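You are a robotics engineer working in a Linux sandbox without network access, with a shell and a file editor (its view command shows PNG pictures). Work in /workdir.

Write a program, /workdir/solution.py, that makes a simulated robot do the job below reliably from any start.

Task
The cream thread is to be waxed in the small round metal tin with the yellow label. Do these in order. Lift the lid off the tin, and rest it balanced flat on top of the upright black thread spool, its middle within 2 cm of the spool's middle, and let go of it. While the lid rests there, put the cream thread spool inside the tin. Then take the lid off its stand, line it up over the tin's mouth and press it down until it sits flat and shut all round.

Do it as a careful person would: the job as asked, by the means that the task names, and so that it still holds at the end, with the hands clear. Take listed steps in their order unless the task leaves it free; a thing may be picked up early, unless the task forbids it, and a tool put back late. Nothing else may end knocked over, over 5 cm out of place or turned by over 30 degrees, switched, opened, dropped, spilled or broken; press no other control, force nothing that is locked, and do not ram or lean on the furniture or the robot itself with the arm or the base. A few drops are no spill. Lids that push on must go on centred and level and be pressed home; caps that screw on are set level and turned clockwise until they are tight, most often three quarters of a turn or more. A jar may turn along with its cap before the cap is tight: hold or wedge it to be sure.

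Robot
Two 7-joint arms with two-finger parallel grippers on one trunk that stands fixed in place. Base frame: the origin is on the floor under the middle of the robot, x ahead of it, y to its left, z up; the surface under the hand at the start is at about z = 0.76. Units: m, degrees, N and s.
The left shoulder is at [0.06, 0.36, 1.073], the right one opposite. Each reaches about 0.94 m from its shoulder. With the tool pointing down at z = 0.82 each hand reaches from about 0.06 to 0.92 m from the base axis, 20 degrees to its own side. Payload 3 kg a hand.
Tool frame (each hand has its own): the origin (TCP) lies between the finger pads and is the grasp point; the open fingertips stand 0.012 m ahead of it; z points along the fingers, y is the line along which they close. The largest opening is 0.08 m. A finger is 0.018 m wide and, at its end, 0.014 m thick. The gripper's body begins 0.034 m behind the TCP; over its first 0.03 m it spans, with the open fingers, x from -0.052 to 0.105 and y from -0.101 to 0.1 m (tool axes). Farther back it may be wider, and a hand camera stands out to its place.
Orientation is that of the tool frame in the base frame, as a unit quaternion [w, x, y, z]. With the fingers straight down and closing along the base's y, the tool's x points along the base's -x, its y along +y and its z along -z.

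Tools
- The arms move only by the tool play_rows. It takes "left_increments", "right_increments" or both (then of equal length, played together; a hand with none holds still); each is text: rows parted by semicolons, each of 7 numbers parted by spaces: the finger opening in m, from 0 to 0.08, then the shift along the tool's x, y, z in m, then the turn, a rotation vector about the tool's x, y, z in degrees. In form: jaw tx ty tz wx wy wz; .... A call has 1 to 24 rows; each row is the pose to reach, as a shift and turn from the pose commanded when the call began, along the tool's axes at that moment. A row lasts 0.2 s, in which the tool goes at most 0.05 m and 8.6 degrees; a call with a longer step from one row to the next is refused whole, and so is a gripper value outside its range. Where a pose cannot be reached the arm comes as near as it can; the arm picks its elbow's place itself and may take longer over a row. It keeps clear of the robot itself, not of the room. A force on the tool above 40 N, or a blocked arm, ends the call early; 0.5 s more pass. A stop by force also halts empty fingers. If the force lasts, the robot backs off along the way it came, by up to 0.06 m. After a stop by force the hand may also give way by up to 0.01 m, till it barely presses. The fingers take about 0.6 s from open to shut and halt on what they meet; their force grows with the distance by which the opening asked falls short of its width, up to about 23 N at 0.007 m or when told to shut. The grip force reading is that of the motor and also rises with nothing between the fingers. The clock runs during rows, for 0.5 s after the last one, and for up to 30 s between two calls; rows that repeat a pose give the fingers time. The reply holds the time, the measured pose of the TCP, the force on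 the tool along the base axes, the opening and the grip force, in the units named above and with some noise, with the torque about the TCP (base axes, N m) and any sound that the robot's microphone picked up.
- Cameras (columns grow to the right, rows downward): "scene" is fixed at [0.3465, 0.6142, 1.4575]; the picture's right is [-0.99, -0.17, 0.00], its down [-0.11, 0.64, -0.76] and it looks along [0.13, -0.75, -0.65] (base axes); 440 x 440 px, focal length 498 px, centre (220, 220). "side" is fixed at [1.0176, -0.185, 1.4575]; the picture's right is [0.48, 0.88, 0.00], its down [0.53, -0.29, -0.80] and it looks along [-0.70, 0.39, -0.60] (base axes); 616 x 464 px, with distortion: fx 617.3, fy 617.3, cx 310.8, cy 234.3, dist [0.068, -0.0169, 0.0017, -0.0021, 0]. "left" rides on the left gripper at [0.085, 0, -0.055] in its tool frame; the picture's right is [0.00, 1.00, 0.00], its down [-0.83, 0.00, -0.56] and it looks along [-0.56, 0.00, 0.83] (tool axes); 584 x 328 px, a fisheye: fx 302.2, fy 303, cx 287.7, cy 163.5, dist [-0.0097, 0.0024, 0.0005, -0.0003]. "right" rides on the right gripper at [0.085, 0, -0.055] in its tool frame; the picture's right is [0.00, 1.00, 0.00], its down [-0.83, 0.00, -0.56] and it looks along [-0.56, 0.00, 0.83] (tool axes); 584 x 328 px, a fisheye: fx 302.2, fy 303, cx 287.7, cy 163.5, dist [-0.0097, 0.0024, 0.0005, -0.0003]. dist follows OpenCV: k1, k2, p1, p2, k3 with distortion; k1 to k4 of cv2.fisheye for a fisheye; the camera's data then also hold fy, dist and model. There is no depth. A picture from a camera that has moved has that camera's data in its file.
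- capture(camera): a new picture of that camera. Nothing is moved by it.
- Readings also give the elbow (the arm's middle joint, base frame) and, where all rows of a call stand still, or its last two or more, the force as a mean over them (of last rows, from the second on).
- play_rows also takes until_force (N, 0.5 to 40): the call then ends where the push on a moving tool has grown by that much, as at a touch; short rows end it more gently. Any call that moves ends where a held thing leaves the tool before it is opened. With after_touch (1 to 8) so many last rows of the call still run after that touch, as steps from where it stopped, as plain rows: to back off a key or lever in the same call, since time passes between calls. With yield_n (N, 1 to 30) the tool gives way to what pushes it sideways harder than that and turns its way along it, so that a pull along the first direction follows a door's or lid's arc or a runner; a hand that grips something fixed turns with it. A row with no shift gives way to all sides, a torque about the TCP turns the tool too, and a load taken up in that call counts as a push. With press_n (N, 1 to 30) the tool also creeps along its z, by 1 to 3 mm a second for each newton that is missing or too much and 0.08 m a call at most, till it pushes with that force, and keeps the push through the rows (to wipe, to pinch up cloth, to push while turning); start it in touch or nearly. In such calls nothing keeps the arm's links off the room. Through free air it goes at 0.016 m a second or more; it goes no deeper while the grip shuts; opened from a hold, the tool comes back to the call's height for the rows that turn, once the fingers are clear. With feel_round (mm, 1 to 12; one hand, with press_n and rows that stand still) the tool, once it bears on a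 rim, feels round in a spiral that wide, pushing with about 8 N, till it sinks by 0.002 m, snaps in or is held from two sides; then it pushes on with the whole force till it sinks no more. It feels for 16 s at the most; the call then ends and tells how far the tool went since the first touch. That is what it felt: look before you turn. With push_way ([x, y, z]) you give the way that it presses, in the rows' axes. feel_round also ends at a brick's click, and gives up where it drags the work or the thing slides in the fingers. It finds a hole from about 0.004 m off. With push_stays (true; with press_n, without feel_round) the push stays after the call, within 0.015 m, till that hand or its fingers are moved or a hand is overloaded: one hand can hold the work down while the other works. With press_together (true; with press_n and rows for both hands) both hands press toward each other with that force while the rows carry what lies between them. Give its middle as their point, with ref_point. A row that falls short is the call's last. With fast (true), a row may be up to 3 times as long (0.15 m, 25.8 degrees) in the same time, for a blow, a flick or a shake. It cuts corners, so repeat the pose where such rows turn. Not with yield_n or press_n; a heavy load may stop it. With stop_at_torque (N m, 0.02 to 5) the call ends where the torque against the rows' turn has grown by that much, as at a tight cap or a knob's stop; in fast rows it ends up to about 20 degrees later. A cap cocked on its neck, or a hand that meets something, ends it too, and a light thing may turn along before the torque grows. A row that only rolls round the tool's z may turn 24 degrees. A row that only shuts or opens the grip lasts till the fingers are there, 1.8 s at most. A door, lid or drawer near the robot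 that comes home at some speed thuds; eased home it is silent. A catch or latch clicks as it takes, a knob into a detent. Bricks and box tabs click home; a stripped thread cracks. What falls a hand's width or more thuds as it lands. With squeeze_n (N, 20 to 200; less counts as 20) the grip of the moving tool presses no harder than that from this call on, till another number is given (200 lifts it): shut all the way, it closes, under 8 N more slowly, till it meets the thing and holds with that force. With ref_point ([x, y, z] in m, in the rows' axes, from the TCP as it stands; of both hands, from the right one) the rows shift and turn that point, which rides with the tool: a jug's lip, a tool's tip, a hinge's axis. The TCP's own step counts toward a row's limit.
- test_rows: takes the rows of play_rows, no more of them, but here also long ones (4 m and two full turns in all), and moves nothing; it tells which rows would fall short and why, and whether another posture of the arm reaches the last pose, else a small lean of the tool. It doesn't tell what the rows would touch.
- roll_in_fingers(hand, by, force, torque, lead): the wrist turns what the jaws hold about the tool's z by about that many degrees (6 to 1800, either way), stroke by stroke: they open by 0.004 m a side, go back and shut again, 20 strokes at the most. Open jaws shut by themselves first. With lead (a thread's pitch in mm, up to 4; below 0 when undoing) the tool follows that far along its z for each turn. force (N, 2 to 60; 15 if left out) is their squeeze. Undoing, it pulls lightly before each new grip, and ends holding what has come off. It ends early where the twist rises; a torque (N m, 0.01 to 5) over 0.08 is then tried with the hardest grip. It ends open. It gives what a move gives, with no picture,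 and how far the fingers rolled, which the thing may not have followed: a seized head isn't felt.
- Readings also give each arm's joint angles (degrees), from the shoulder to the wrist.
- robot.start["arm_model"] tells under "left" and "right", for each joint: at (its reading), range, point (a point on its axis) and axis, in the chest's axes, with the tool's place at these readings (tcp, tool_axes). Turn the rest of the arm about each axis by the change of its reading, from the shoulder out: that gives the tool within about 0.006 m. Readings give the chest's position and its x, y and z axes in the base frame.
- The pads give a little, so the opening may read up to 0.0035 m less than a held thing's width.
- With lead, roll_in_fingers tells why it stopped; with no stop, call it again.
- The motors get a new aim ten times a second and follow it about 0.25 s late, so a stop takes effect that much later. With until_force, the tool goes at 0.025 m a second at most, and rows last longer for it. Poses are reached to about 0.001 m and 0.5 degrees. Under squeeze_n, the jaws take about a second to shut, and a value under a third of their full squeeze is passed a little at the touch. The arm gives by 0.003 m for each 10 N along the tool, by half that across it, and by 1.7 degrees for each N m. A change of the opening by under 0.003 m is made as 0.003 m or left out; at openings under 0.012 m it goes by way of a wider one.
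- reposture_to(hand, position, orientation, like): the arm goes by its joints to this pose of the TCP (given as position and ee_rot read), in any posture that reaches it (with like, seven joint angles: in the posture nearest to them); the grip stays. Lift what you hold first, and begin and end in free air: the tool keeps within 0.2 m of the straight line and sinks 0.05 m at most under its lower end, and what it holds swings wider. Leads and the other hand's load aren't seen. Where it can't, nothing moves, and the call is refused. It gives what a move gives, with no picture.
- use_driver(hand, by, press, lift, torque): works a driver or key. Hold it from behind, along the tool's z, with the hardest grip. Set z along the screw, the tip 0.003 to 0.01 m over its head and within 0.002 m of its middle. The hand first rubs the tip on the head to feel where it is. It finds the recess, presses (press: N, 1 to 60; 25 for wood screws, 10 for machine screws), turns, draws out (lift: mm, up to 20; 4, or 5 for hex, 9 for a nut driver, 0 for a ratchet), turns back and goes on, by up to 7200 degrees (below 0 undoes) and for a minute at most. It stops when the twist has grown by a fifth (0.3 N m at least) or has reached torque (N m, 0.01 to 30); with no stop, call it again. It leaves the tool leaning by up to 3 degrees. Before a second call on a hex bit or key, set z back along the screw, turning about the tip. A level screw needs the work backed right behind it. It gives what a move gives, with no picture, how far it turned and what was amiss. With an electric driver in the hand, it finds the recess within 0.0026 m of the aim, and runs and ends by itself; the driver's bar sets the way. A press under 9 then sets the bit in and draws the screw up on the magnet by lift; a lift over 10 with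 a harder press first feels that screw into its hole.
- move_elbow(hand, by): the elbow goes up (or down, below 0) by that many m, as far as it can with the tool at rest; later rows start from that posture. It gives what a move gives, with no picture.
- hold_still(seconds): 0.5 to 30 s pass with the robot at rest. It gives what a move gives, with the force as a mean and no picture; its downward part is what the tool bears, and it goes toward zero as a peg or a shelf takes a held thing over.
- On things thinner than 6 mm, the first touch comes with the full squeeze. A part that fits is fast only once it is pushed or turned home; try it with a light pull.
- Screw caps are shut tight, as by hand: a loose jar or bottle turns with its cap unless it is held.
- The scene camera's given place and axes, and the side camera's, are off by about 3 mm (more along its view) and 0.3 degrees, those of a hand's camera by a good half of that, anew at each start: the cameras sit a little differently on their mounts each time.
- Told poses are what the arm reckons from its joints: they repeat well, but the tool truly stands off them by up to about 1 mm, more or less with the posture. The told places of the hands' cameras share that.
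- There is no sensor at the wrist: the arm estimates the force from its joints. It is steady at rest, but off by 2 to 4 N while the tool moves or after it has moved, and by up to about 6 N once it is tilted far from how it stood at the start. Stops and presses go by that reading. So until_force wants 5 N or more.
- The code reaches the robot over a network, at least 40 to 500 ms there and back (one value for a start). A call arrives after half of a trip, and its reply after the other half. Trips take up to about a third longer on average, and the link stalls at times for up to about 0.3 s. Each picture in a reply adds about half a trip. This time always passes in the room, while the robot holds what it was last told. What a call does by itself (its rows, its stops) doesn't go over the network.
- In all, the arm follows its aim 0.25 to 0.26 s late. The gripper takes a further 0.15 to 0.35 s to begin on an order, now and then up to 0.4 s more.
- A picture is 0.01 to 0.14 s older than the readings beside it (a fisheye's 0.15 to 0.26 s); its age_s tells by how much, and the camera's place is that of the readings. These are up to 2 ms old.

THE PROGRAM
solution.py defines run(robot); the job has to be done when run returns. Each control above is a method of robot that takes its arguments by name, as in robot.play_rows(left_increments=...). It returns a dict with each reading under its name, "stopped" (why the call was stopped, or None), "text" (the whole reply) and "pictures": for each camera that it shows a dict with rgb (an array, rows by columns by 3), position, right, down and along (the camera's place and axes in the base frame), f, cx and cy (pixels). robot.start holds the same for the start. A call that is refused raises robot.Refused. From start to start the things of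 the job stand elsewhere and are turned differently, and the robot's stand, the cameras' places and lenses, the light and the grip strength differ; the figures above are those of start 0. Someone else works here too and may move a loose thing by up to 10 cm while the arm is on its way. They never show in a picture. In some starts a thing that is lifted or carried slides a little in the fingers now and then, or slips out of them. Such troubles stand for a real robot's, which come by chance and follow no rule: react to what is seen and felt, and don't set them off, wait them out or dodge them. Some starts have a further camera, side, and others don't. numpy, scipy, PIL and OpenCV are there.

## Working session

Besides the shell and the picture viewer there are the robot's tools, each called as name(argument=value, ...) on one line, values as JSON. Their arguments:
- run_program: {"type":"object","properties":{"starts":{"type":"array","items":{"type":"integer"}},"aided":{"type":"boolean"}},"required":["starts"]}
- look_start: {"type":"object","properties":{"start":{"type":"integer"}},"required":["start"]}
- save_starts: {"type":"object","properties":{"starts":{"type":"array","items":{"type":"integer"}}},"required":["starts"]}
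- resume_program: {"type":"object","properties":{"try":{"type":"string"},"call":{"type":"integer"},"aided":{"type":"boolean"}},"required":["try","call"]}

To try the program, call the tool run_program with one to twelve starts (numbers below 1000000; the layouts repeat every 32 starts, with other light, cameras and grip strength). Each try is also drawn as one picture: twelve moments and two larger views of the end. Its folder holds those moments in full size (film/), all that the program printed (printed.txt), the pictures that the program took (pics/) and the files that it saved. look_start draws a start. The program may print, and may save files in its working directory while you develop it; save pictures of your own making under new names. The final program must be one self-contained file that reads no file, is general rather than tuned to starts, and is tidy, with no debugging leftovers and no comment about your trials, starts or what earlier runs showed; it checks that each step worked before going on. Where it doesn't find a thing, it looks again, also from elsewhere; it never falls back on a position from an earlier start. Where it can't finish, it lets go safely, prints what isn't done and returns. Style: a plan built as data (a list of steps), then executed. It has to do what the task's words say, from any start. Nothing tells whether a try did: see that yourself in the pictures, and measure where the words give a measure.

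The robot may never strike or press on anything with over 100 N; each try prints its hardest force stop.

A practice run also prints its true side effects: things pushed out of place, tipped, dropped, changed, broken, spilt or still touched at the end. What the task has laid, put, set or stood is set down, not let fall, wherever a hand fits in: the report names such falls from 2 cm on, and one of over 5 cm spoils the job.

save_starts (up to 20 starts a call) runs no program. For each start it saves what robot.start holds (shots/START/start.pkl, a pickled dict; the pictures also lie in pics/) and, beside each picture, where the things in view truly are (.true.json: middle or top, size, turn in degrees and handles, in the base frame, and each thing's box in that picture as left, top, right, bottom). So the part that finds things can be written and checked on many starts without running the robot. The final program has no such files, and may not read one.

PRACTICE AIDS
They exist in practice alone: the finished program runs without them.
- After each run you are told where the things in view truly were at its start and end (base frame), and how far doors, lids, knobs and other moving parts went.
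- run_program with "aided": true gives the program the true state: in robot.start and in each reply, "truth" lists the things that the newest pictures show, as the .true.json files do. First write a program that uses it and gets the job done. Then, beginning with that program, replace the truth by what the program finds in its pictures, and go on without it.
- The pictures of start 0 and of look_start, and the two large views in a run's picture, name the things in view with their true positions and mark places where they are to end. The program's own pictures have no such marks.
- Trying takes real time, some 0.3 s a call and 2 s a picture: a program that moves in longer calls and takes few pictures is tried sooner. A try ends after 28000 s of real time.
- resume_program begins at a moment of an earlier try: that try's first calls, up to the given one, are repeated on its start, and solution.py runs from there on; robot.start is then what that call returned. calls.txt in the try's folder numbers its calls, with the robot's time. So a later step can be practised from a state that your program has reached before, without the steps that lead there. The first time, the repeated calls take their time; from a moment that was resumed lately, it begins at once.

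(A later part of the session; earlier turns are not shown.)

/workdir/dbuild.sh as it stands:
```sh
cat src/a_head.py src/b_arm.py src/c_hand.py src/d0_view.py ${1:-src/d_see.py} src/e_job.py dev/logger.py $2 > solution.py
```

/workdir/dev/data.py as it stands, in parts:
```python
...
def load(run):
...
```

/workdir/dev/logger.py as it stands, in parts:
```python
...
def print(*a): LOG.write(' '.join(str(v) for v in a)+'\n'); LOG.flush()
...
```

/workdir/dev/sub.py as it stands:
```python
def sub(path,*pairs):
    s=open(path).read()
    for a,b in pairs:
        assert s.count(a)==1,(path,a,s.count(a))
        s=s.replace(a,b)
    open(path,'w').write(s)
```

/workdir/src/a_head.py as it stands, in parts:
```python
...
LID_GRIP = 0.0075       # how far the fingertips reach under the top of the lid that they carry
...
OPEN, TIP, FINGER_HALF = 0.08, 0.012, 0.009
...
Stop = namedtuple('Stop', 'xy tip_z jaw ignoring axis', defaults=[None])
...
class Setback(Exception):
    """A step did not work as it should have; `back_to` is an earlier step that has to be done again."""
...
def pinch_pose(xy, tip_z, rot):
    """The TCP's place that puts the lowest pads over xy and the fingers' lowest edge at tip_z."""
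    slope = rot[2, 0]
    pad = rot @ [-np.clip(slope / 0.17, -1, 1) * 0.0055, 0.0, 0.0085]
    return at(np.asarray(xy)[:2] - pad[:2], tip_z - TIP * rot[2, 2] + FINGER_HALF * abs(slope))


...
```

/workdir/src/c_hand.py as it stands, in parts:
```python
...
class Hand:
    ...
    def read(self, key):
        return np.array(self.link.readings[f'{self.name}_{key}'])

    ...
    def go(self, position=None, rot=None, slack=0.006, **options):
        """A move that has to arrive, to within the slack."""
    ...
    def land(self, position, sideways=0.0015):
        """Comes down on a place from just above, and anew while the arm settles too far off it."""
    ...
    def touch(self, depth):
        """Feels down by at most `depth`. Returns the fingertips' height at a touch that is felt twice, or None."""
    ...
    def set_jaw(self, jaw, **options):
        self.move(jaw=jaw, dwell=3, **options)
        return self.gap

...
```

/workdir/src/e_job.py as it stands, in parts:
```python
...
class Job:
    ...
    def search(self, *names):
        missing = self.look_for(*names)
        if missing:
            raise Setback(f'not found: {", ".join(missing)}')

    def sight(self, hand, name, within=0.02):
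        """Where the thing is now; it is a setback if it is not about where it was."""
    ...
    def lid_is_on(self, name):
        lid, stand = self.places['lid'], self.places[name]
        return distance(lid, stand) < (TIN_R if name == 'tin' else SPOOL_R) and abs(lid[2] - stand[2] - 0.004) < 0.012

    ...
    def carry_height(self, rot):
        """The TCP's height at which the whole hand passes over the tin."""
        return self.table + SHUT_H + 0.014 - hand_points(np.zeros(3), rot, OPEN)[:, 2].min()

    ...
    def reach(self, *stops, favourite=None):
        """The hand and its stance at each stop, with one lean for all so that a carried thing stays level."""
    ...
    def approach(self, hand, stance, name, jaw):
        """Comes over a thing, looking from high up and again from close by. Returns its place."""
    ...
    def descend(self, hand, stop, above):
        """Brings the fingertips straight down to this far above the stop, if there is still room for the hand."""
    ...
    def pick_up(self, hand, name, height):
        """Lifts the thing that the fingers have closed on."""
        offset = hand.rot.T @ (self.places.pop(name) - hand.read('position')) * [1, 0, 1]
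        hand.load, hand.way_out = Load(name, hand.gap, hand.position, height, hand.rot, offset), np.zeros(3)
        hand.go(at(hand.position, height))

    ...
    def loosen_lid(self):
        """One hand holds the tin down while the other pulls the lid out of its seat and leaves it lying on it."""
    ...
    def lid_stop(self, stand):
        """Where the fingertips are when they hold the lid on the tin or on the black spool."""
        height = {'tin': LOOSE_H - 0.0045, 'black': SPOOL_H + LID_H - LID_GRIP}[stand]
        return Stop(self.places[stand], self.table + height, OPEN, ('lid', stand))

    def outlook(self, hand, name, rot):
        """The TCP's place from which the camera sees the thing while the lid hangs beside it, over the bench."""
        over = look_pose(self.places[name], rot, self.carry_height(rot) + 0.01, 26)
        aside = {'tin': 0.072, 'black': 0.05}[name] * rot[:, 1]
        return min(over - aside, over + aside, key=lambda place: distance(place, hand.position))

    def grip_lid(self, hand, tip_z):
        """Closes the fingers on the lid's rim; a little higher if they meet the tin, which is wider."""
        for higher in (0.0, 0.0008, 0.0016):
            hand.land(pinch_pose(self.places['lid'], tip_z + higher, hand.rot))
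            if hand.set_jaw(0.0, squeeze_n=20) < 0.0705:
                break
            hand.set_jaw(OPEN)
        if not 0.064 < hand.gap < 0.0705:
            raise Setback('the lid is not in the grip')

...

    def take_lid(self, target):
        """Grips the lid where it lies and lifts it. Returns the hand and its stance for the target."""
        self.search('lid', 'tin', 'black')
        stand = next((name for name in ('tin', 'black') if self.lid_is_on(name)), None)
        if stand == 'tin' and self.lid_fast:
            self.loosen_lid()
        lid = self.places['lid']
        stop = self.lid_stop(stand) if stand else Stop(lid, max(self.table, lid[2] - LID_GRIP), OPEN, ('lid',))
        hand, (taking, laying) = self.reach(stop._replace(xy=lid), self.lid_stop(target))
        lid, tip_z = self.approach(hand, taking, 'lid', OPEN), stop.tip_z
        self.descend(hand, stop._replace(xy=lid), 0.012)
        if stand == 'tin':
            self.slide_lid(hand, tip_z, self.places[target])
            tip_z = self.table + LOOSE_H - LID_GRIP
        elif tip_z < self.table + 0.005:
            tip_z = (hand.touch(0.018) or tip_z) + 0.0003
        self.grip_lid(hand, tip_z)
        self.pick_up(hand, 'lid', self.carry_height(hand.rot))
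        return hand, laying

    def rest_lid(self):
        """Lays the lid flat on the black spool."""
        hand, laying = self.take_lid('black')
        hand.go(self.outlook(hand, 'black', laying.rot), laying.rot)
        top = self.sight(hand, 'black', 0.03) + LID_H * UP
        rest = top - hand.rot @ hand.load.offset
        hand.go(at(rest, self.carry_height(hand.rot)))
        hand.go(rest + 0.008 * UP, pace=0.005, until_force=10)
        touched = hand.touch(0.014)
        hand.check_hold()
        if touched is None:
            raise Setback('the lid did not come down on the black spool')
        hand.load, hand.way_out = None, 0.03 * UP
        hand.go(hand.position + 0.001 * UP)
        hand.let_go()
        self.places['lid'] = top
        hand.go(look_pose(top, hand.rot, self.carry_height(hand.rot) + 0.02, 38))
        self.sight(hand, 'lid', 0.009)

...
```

View /workdir/m.png

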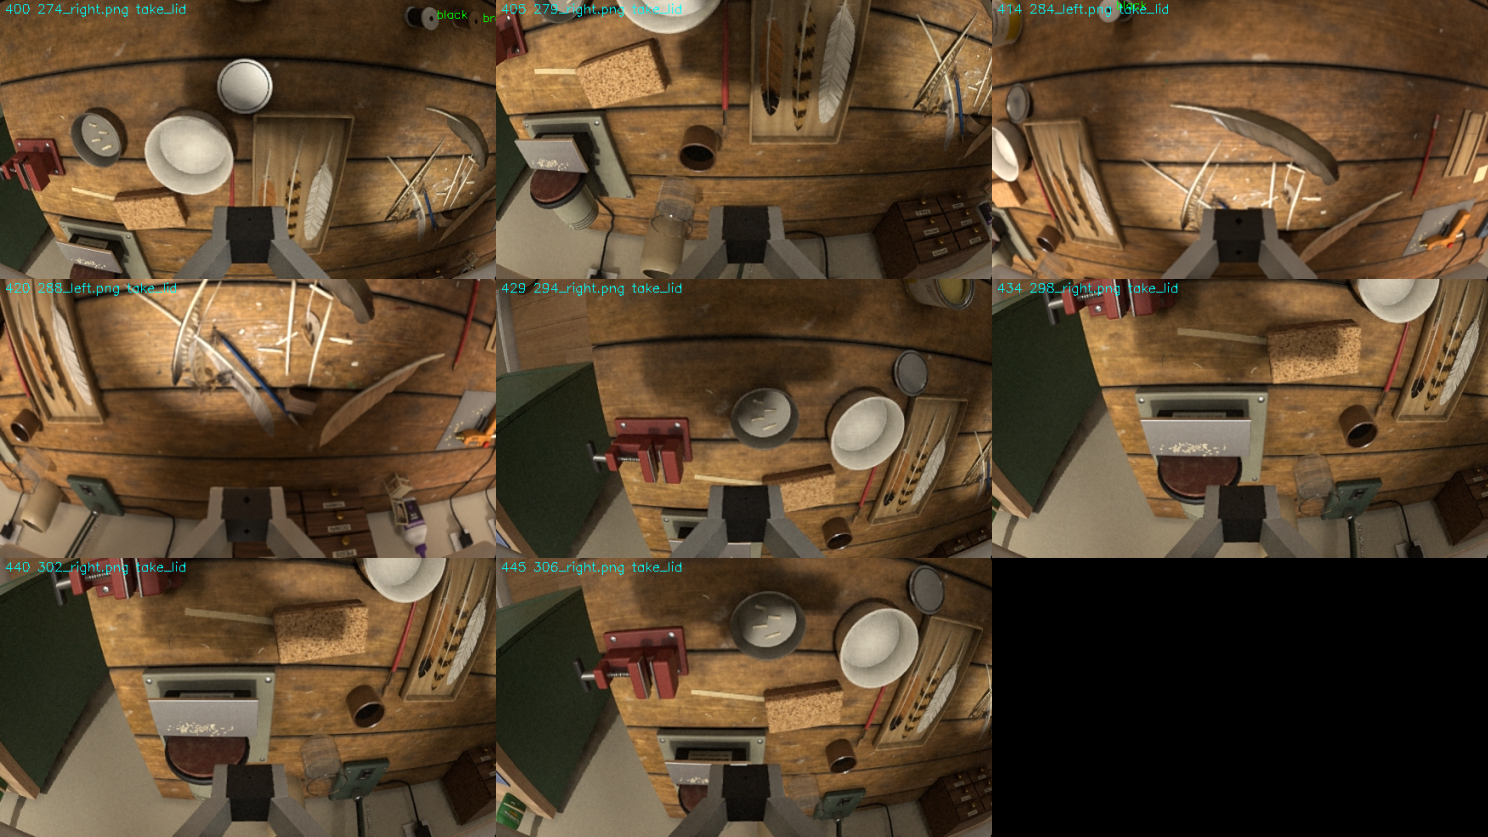

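```bash
cd /workdir && python - <<'E'
exec(open('dev/sub.py').read())
s=open('src/e_job.py').read()
a=s.index("    def grip_lid(self, hand, tip_z):"); b=s.index("    def rest_lid(self):")
new='''    def take_lid(self, target):
        """Grips the lid where it lies and lifts it. Returns the hand and its stance for the target."""
        self.search('lid', 'tin', 'black')
        stand = next((name for name in ('tin', 'black') if self.lid_is_on(name)), None)
        if stand == 'tin' and self.lid_fast:
            self.loosen_lid()
        lid = self.places['lid']
        stop = self.lid_stop(stand) if stand else Stop(lid, max(self.table, lid[2] - LID_GRIP), OPEN, ('lid',))
        hand, (taking, laying) = self.reach(stop._replace(xy=lid), self.lid_stop(target))
        lid, tip_z = self.approach(hand, taking, 'lid', OPEN), stop.tip_z
        self.descend(hand, stop._replace(xy=lid), 0.012)
        if tip_z < self.table + 0.005:
            tip_z = (hand.touch(0.018) or tip_z) + 0.0003
        for higher in (0.0, 0.0008, 0.0016):
            hand.land(pinch_pose(lid, tip_z + higher, hand.rot))
            if hand.set_jaw(0.0, squeeze_n=20) < 0.0703 or stand != 'tin':
                break
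            hand.set_jaw(OPEN)
        if not 0.064 < hand.gap < 0.0706:
            raise Setback('the lid is not in the grip')
        self.pick_up(hand, 'lid', self.carry_height(hand.rot))
        if stand == 'tin':
            hand.go(self.outlook(hand, 'tin', hand.rot))
            self.sight(hand, 'tin')     # it must not have come up with the lid
        return hand, laying

'''
open('src/e_job.py','w').write(s[:a]+new+s[b:])
sub('src/e_job.py',("LOOSE_H - 0.0045","LOOSE_H - 0.005"))
import json,glob
f=glob.glob('shots/3/**/*.true.json',recursive=True)[0]
t=json.load(open(f)); t=t if isinstance(t,list) else t['things']
for x in t:
    if x['name'] in('lid','tin scrap dish','white soaking dish','long feather tray'): print(x)
E
cat dev/env.py | head -40; cat dev/plantest.py | head -40
```

```text
{'name': 'lid', 'centre': [0.373, -0.031, 0.833], 'size': [0.071, 0.071, 0.004], 'yaw': 86.0, 'tilt': 0, 'foot_top_z': [0.832, 0.835], 'box': [339, 275, 385, 308]}
import sys,time; sys.path.insert(0,'dev'); from data import *
def src(*names):
    return ''.join(open('src/'+n+'.py').read() for n in names)
np.set_printoptions(precision=3,suppress=True,linewidth=170)
def top(r,k):
    t=r['truth'].get(k)
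    if t is None or t['tilt']>8: return None
    c=np.array(t['centre'],float); c[2]+={'tin':0.036,'lid':0.002}.get(k,0.022); return c
exec(open('dev/env.py').read()); exec(src('a_head','b_arm','c_hand','d0_view','d_see','e_job'))
import pickle
if len(sys.argv)>1: Arm.MOST_BENT=np.radians(float(sys.argv[1]))
class R: pass
def azl(R): return (round(bearing(-R[:,0])),round(np.degrees(np.arccos(min(1,-R[2,2])))))
def layout(s):
    r=R(); r.start=pickle.load(open(f'shots/{s}/start.pkl','rb')); job=Job(r); sp=[]
    for f in sorted(glob.glob(f'shots/{s}/**/*.true.json',recursive=True)):
        t=json.load(open(f)); t=t if isinstance(t,list) else t['things']
        for x in t:
            c=np.array(x['centre'])
            if x['name']=='lid': job.places['lid']=at(c,.8354); job.places['tin']=at(c,.831)
            if x['name']=='thread spool':
                if x['yaw']==-90: job.places['brown']=at(c,.803)
                elif all(distance(c,p)>.01 for p in sp): sp.append(at(c,.803))
    sp.sort(key=lambda p:-p[1]); job.places['black'],job.places['cream']=sp
    return job
if __name__=='__main__':
  job=layout(0)
  for h in job.hands:
    print(h.name,np.degrees(h.arm.limits[3]),'park',[(p,None if q is None else np.degrees(q).round()) for p in (PARKED,[.38,.5,1.08],[.4,.52,1.08]) for q in [h.arm.posture(np.array(p)*[1,h.side,1],orientation(0))]])
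    for lane in SWEEP_LANES:
        for x,lean in SWEEP_STATIONS:
            q=h.arm.posture(np.array([x,h.side*lane,SWEEP_Z]),orientation(0,lean)); print(lane,x,None if q is None else np.degrees(q).round())
  for s in range(20):
    job=layout(s); out=[]; t=time.time()
    def f(*stops):
        try: h,st=job.reach(*stops); out.append(h.name[0]+str([azl(x.rot) for x in st]).replace(' ','')+'%.0f/%.0f'%(max(x.cost for x in st),max(np.degrees(x.q[3]) for x in st))); h.mount=0
        except Setback: out.append('NONE')
    f(job.top_stop())
    try: h,p,az,*qs=job.hold_plan(); out.append('hold %s %d %.0f %.0f'%(h.name[0],az,np.degrees(qs[0][3]),np.degrees(qs[1][3])))
    except Setback: out.append('NOHOLD')
    f(job.lid_stop('tin'),job.lid_stop('black')); job.places['lid']=job.places['black']+LID_H*UP
    f(Stop(job.places['cream'],.794,.052,('cream',)),job.mouth_stop()); del job.places['cream']
    f(job.lid_stop('black'),job.lid_stop('tin'))
    print(s,job.places['tin'][:2],*out,'%.1fs'%(time.time()-t))
```

```bash
cd /workdir && ls && wc -l src/*.py && cat src/a_head.py src/c_hand.py
```

```text
dbuild.sh
dev
last.sh
lg.sh
m.png
m2.png
mont.py
pics
recs.py
res.sh
runs
shots
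show.sh
solution.py
src
src_034
start0
tab.py
xb.sh
   99 src/a_head.py
  105 src/b_arm.py
  173 src/c_hand.py
   81 src/d0_view.py
  180 src/d_see.py
  508 src/e_job.py
 1146 total
"""Wax the cream thread: lid onto the black spool, cream spool into the tin, lid pressed back on."""
import contextlib
import itertools
import re
from collections import Counter, namedtuple

import cv2
import numpy as np
from scipy.optimize import least_squares
from scipy.spatial.transform import Rotation

# Sizes of the things, in m.
TABLE = 0.76
TIN_R, TIN_H = 0.036, 0.071
LIP_R, LIP_Z, RIM_R, RIM_Z = 0.0293, -0.0018, 0.0368, 0.0016     # the mouth's inner and outer edge, from the tin's top
LID_R, LID_H, DOT_R = 0.0355, 0.0035, 0.0111
SPOOL_R, SPOOL_H = 0.014, 0.043
SHUT_H, LOOSE_H = 0.0754, 0.0766     # the lid's top over the bench, pressed home and merely laid on
LID_GRIP = 0.0075       # how far the fingertips reach under the top of the lid that they carry
MOUTH_DEPTH = 0.0165    # how far the fingers go into the tin with the spool between them
BENCH = ((0.1, 1.05), (-0.55, 0.6))

# Sizes of the gripper, in m.
OPEN, TIP, FINGER_HALF = 0.08, 0.012, 0.009
HANDS = ('left', 'right')
CAMERA = np.array([0.085, 0.0, -0.055])
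MOST_SLANT = 63     # degrees from straight down, beyond which a sighting is too rough
TRAVEL_Z = 0.95
PARKED = np.array([0.38, 0.54, 1.08])
LEANS = (0, 14, 25, 34)     # of the fingers from straight down, for more reach
UP = np.array([0.0, 0.0, 1.0])

# The hand cameras sweep the bench along these lanes (y), stopping at these stations (x, lean).
SWEEP_LANES, SWEEP_STATIONS, SWEEP_Z = (0.06, 0.3), ((0.3, -15), (0.46, -8), (0.62, 5)), 1.0

Cylinder = namedtuple('Cylinder', 'xy radius top')
Stop = namedtuple('Stop', 'xy tip_z jaw ignoring axis', defaults=[None])
Stance = namedtuple('Stance', 'cost rot q')
Load = namedtuple('Load', 'name width origin height rot offset')
POLE = Cylinder(np.zeros(2), 0.035, 2.0)


class Setback(Exception):
    """A step did not work as it should have; `back_to` is an earlier step that has to be done again."""

    def __init__(self, message, back_to=None):
        super().__init__(message)
        self.back_to = back_to


def at(xy, z):
    return np.array([xy[0], xy[1], z])


def heading(degrees):
    return np.array([np.cos(np.radians(degrees)), np.sin(np.radians(degrees)), 0.0])


def bearing(vector):
    return np.degrees(np.arctan2(vector[1], vector[0]))


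def skew(azimuth, axis):
    """The angle between a heading and an axis on the bench; none if there is no axis."""
    return 0.0 if axis is None else abs((azimuth - axis + 90) % 180 - 90)


def distance(a, b):
    return float(np.hypot(a[0] - b[0], a[1] - b[1]))


def angle_between(rot, other):
    return np.degrees(Rotation.from_matrix(rot.T @ other).magnitude())


def orientation(azimuth, lean=0.0, camera_ahead=False):
    """Fingers leaning from straight down toward the azimuth; the camera trails unless it is put ahead."""
    turn = Rotation.from_euler('ZY', [azimuth, -lean], degrees=True).as_matrix()
    return turn @ np.diag([1.0, -1.0, -1.0] if camera_ahead else [-1.0, 1.0, -1.0])


def pinch_pose(xy, tip_z, rot):
    """The TCP's place that puts the lowest pads over xy and the fingers' lowest edge at tip_z."""
    slope = rot[2, 0]
    pad = rot @ [-np.clip(slope / 0.17, -1, 1) * 0.0055, 0.0, 0.0085]
    return at(np.asarray(xy)[:2] - pad[:2], tip_z - TIP * rot[2, 2] + FINGER_HALF * abs(slope))


def look_pose(target, rot, height, angle):
    """The TCP's place at this height from which the camera sees the target `angle` degrees off the fingers."""
    angle = min(np.radians(angle), np.radians(MOST_SLANT - 10) + np.arcsin(rot[2, 0]))
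    ray = rot @ [-np.sin(angle), 0.0, np.cos(angle)]
    offset = rot @ CAMERA
    return target - ray * (height + offset[2] - target[2]) / -ray[2] - offset


def tip_height(position, rot):
    return position[2] + TIP * rot[2, 2] - FINGER_HALF * abs(rot[2, 0])


# ---------------------------------------------------------------- moving

class Link:
    """Passes calls to the robot and keeps its newest readings and the sounds that it has heard."""

    def __init__(self, robot):
        self.robot, self.readings, self.sounds = robot, dict(robot.start), []

    def call(self, control, **arguments):
        try:
            reply = getattr(self.robot, control)(**arguments)
        except self.robot.Refused as refusal:
            raise Setback(f'{control} was refused: {refusal}')
        self.readings.update(reply)
        for line in re.findall(r'heard.*', reply['text']):
            self.sounds += re.findall(r'pop|snap', line)
        return reply


class Hand:
    """One arm with its gripper. It keeps the commanded pose, since rows are counted from there."""

    def __init__(self, link, name):
        self.link, self.name = link, name
        self.arm = Arm(link.robot.start, name)
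        self.side = 1 if name == 'left' else -1
        position, rot = PARKED * [1, self.side, 1], orientation(0)
        self.parking = position, rot, self.arm.posture(position, rot)
        self.jaw, self.parked = OPEN, False
        self.load = None                # what the fingers carry
        self.way_out = np.zeros(3)      # the shift that frees the fingers from a tight place
        self.aim = None                 # the pose to which it last travelled
        self.doubts = []                # such poses from which something has gone wrong
        self.mount = None               # correction of the camera's place, once it is measured
        self.adopt_pose()

    def read(self, key):
        return np.array(self.link.readings[f'{self.name}_{key}'])

    @property
    def gap(self):
        return float(self.read('finger_gap'))

    @property
    def joints(self):
        return np.radians(self.read('joint angles'))

    def doubt(self, position, rot):
        """A cost for poses like those from which something has gone wrong."""
        return sum(8 * max(0.0, 1 - angle_between(rot, doubted) / 45)
                   for place, doubted in self.doubts if distance(place, position) < 0.12)

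    def adopt_pose(self):
        self.position = self.read('position')
        self.rot = Rotation.from_quat(np.roll(self.read('ee_rot'), -1)).as_matrix()

    def move(self, position=None, rot=None, jaw=None, pace=0.04, dwell=0, **options):
        """Goes straight to a pose, at most `pace` a row. Returns why it stopped early, or None."""
        position = self.position if position is None else np.asarray(position, float)
        rot = self.rot if rot is None else rot
        self.jaw, self.parked = self.jaw if jaw is None else jaw, False
        while True:
            shift = self.rot.T @ (position - self.position)
            turn = Rotation.from_matrix(self.rot.T @ rot).as_rotvec(degrees=True)
            count = int(np.ceil(max(1, np.linalg.norm(shift) / pace - 1e-6, np.linalg.norm(turn) / 8)))
            shares = np.minimum(np.arange(1, count + dwell + 1) / count, 1)[:24]
            rows = '; '.join(' '.join(f'{v:.5f}' for v in (self.jaw, *(s * shift), *(s * turn))) for s in shares)
            stopped = self.link.call('play_rows', **{f'{self.name}_increments': rows}, **options)['stopped']
            if stopped:
                self.adopt_pose()
                return stopped
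            self.position = self.position + self.rot @ (shares[-1] * shift)
            self.rot = self.rot @ Rotation.from_rotvec(shares[-1] * turn, degrees=True).as_matrix()
            if shares[-1] == 1:
                return None

    def go(self, position=None, rot=None, slack=0.006, **options):
        """A move that has to arrive, to within the slack."""
        stopped = self.move(position, rot, **options)
        self.check_hold()
        if stopped:
            raise Setback(f'the {self.name} hand was stopped: {stopped}')
        miss = np.linalg.norm(self.read('position') - self.position)
        if miss > 0.006:
            self.adopt_pose()
        if miss > slack:
            raise Setback(f'the {self.name} hand fell short of its place')

    def check_hold(self):
        if self.load and self.gap < self.load.width - 0.0045:
            raise Setback(f'the {self.load.name} has slipped out of the fingers')

    def rise(self, height):
        if self.position[2] < height - 0.002:
            self.go(at(self.position, height), slack=0.04)

    def land(self, position, sideways=0.0015):
        """Comes down on a place from just above, and anew while the arm settles too far off it."""
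        allowance = np.zeros(3)
        for _ in range(5):
            self.go(position + allowance + 0.004 * UP, pace=0.02)
            self.go(position + allowance)
            miss = self.read('position') - position
            if abs(miss[2]) < 0.00035 and np.hypot(*miss[:2]) < sideways:
                return
            allowance = np.clip(allowance - 0.6 * miss, -0.001, 0.001)

    def touch(self, depth):
        """Feels down by at most `depth`. Returns the fingertips' height at a touch that is felt twice, or None."""
        floor, felt = self.position - depth * UP, np.inf
        while self.move(floor, pace=0.002, until_force=5):
            height = tip_height(self.position, self.rot)
            if height > felt - 0.0005:
                return felt
            felt = height
        return None

    def set_jaw(self, jaw, **options):
        self.move(jaw=jaw, dwell=3, **options)
        return self.gap

    def swing(self, position, rot, q):
        """Goes by the joints to a pose in free air."""
        self.parked = False
        quaternion = np.roll(Rotation.from_matrix(rot).as_quat(), 1)
        stopped = self.link.call('reposture_to', hand=self.name, position=position.tolist(),
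                                 orientation=quaternion.tolist(), like=np.degrees(q).tolist())['stopped']
        self.adopt_pose()
        if stopped or np.linalg.norm(self.position - position) > 0.01:
            raise Setback(f'the {self.name} arm did not get there: {stopped}')

    def park(self):
        if not self.parked:
            self.rise(TRAVEL_Z)
            self.swing(*self.parking)
            self.parked = True

    def travel(self, position, rot, q, jaw):
        """Goes to a pose in free air with a posture like q, by way of the parking place if it must."""
        self.aim = position, rot
        self.rise(TRAVEL_Z)
        near = self.arm.solve(position, rot, q)
        q = q if near is None else near
        try:
            self.swing(position, rot, q)
        except Setback:
            self.park()
            self.swing(position, rot, q)
        self.go(position, rot, jaw=jaw, dwell=3 * (jaw != self.jaw))

    def let_go(self):
        """Puts back what the fingers carry, opens them and draws them out."""
        load, self.load = self.load, None
        if load:
            self.link.call('hold_still', seconds=2)     # time for the fingers to shut, if they have lost it
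        if load and self.gap > load.width - 0.01:
            if distance(self.position, load.origin) > 0.01:
                self.move(at(self.position, max(self.position[2], load.height)))
                self.move(at(load.origin, self.position[2]), load.rot)
            self.move(at(self.position, min(self.position[2], load.origin[2] + 0.012)), pace=0.02)
            self.touch(max(0.0, self.position[2] - load.origin[2] - 0.001))
        if self.jaw == 0 and self.gap > 0.01:
            self.set_jaw(min(OPEN, self.gap + 0.012))
        if self.way_out.any():
            self.move(self.position + self.way_out, pace=0.02)
            self.way_out = np.zeros(3)

    def look(self):
        """A view from the hand's camera, once the arm has settled."""
        self.link.call('hold_still', seconds=0.5)
        self.check_hold()
        return View(self.link.call('capture', camera=self.name)['pictures'][self.name], self.mount)
```

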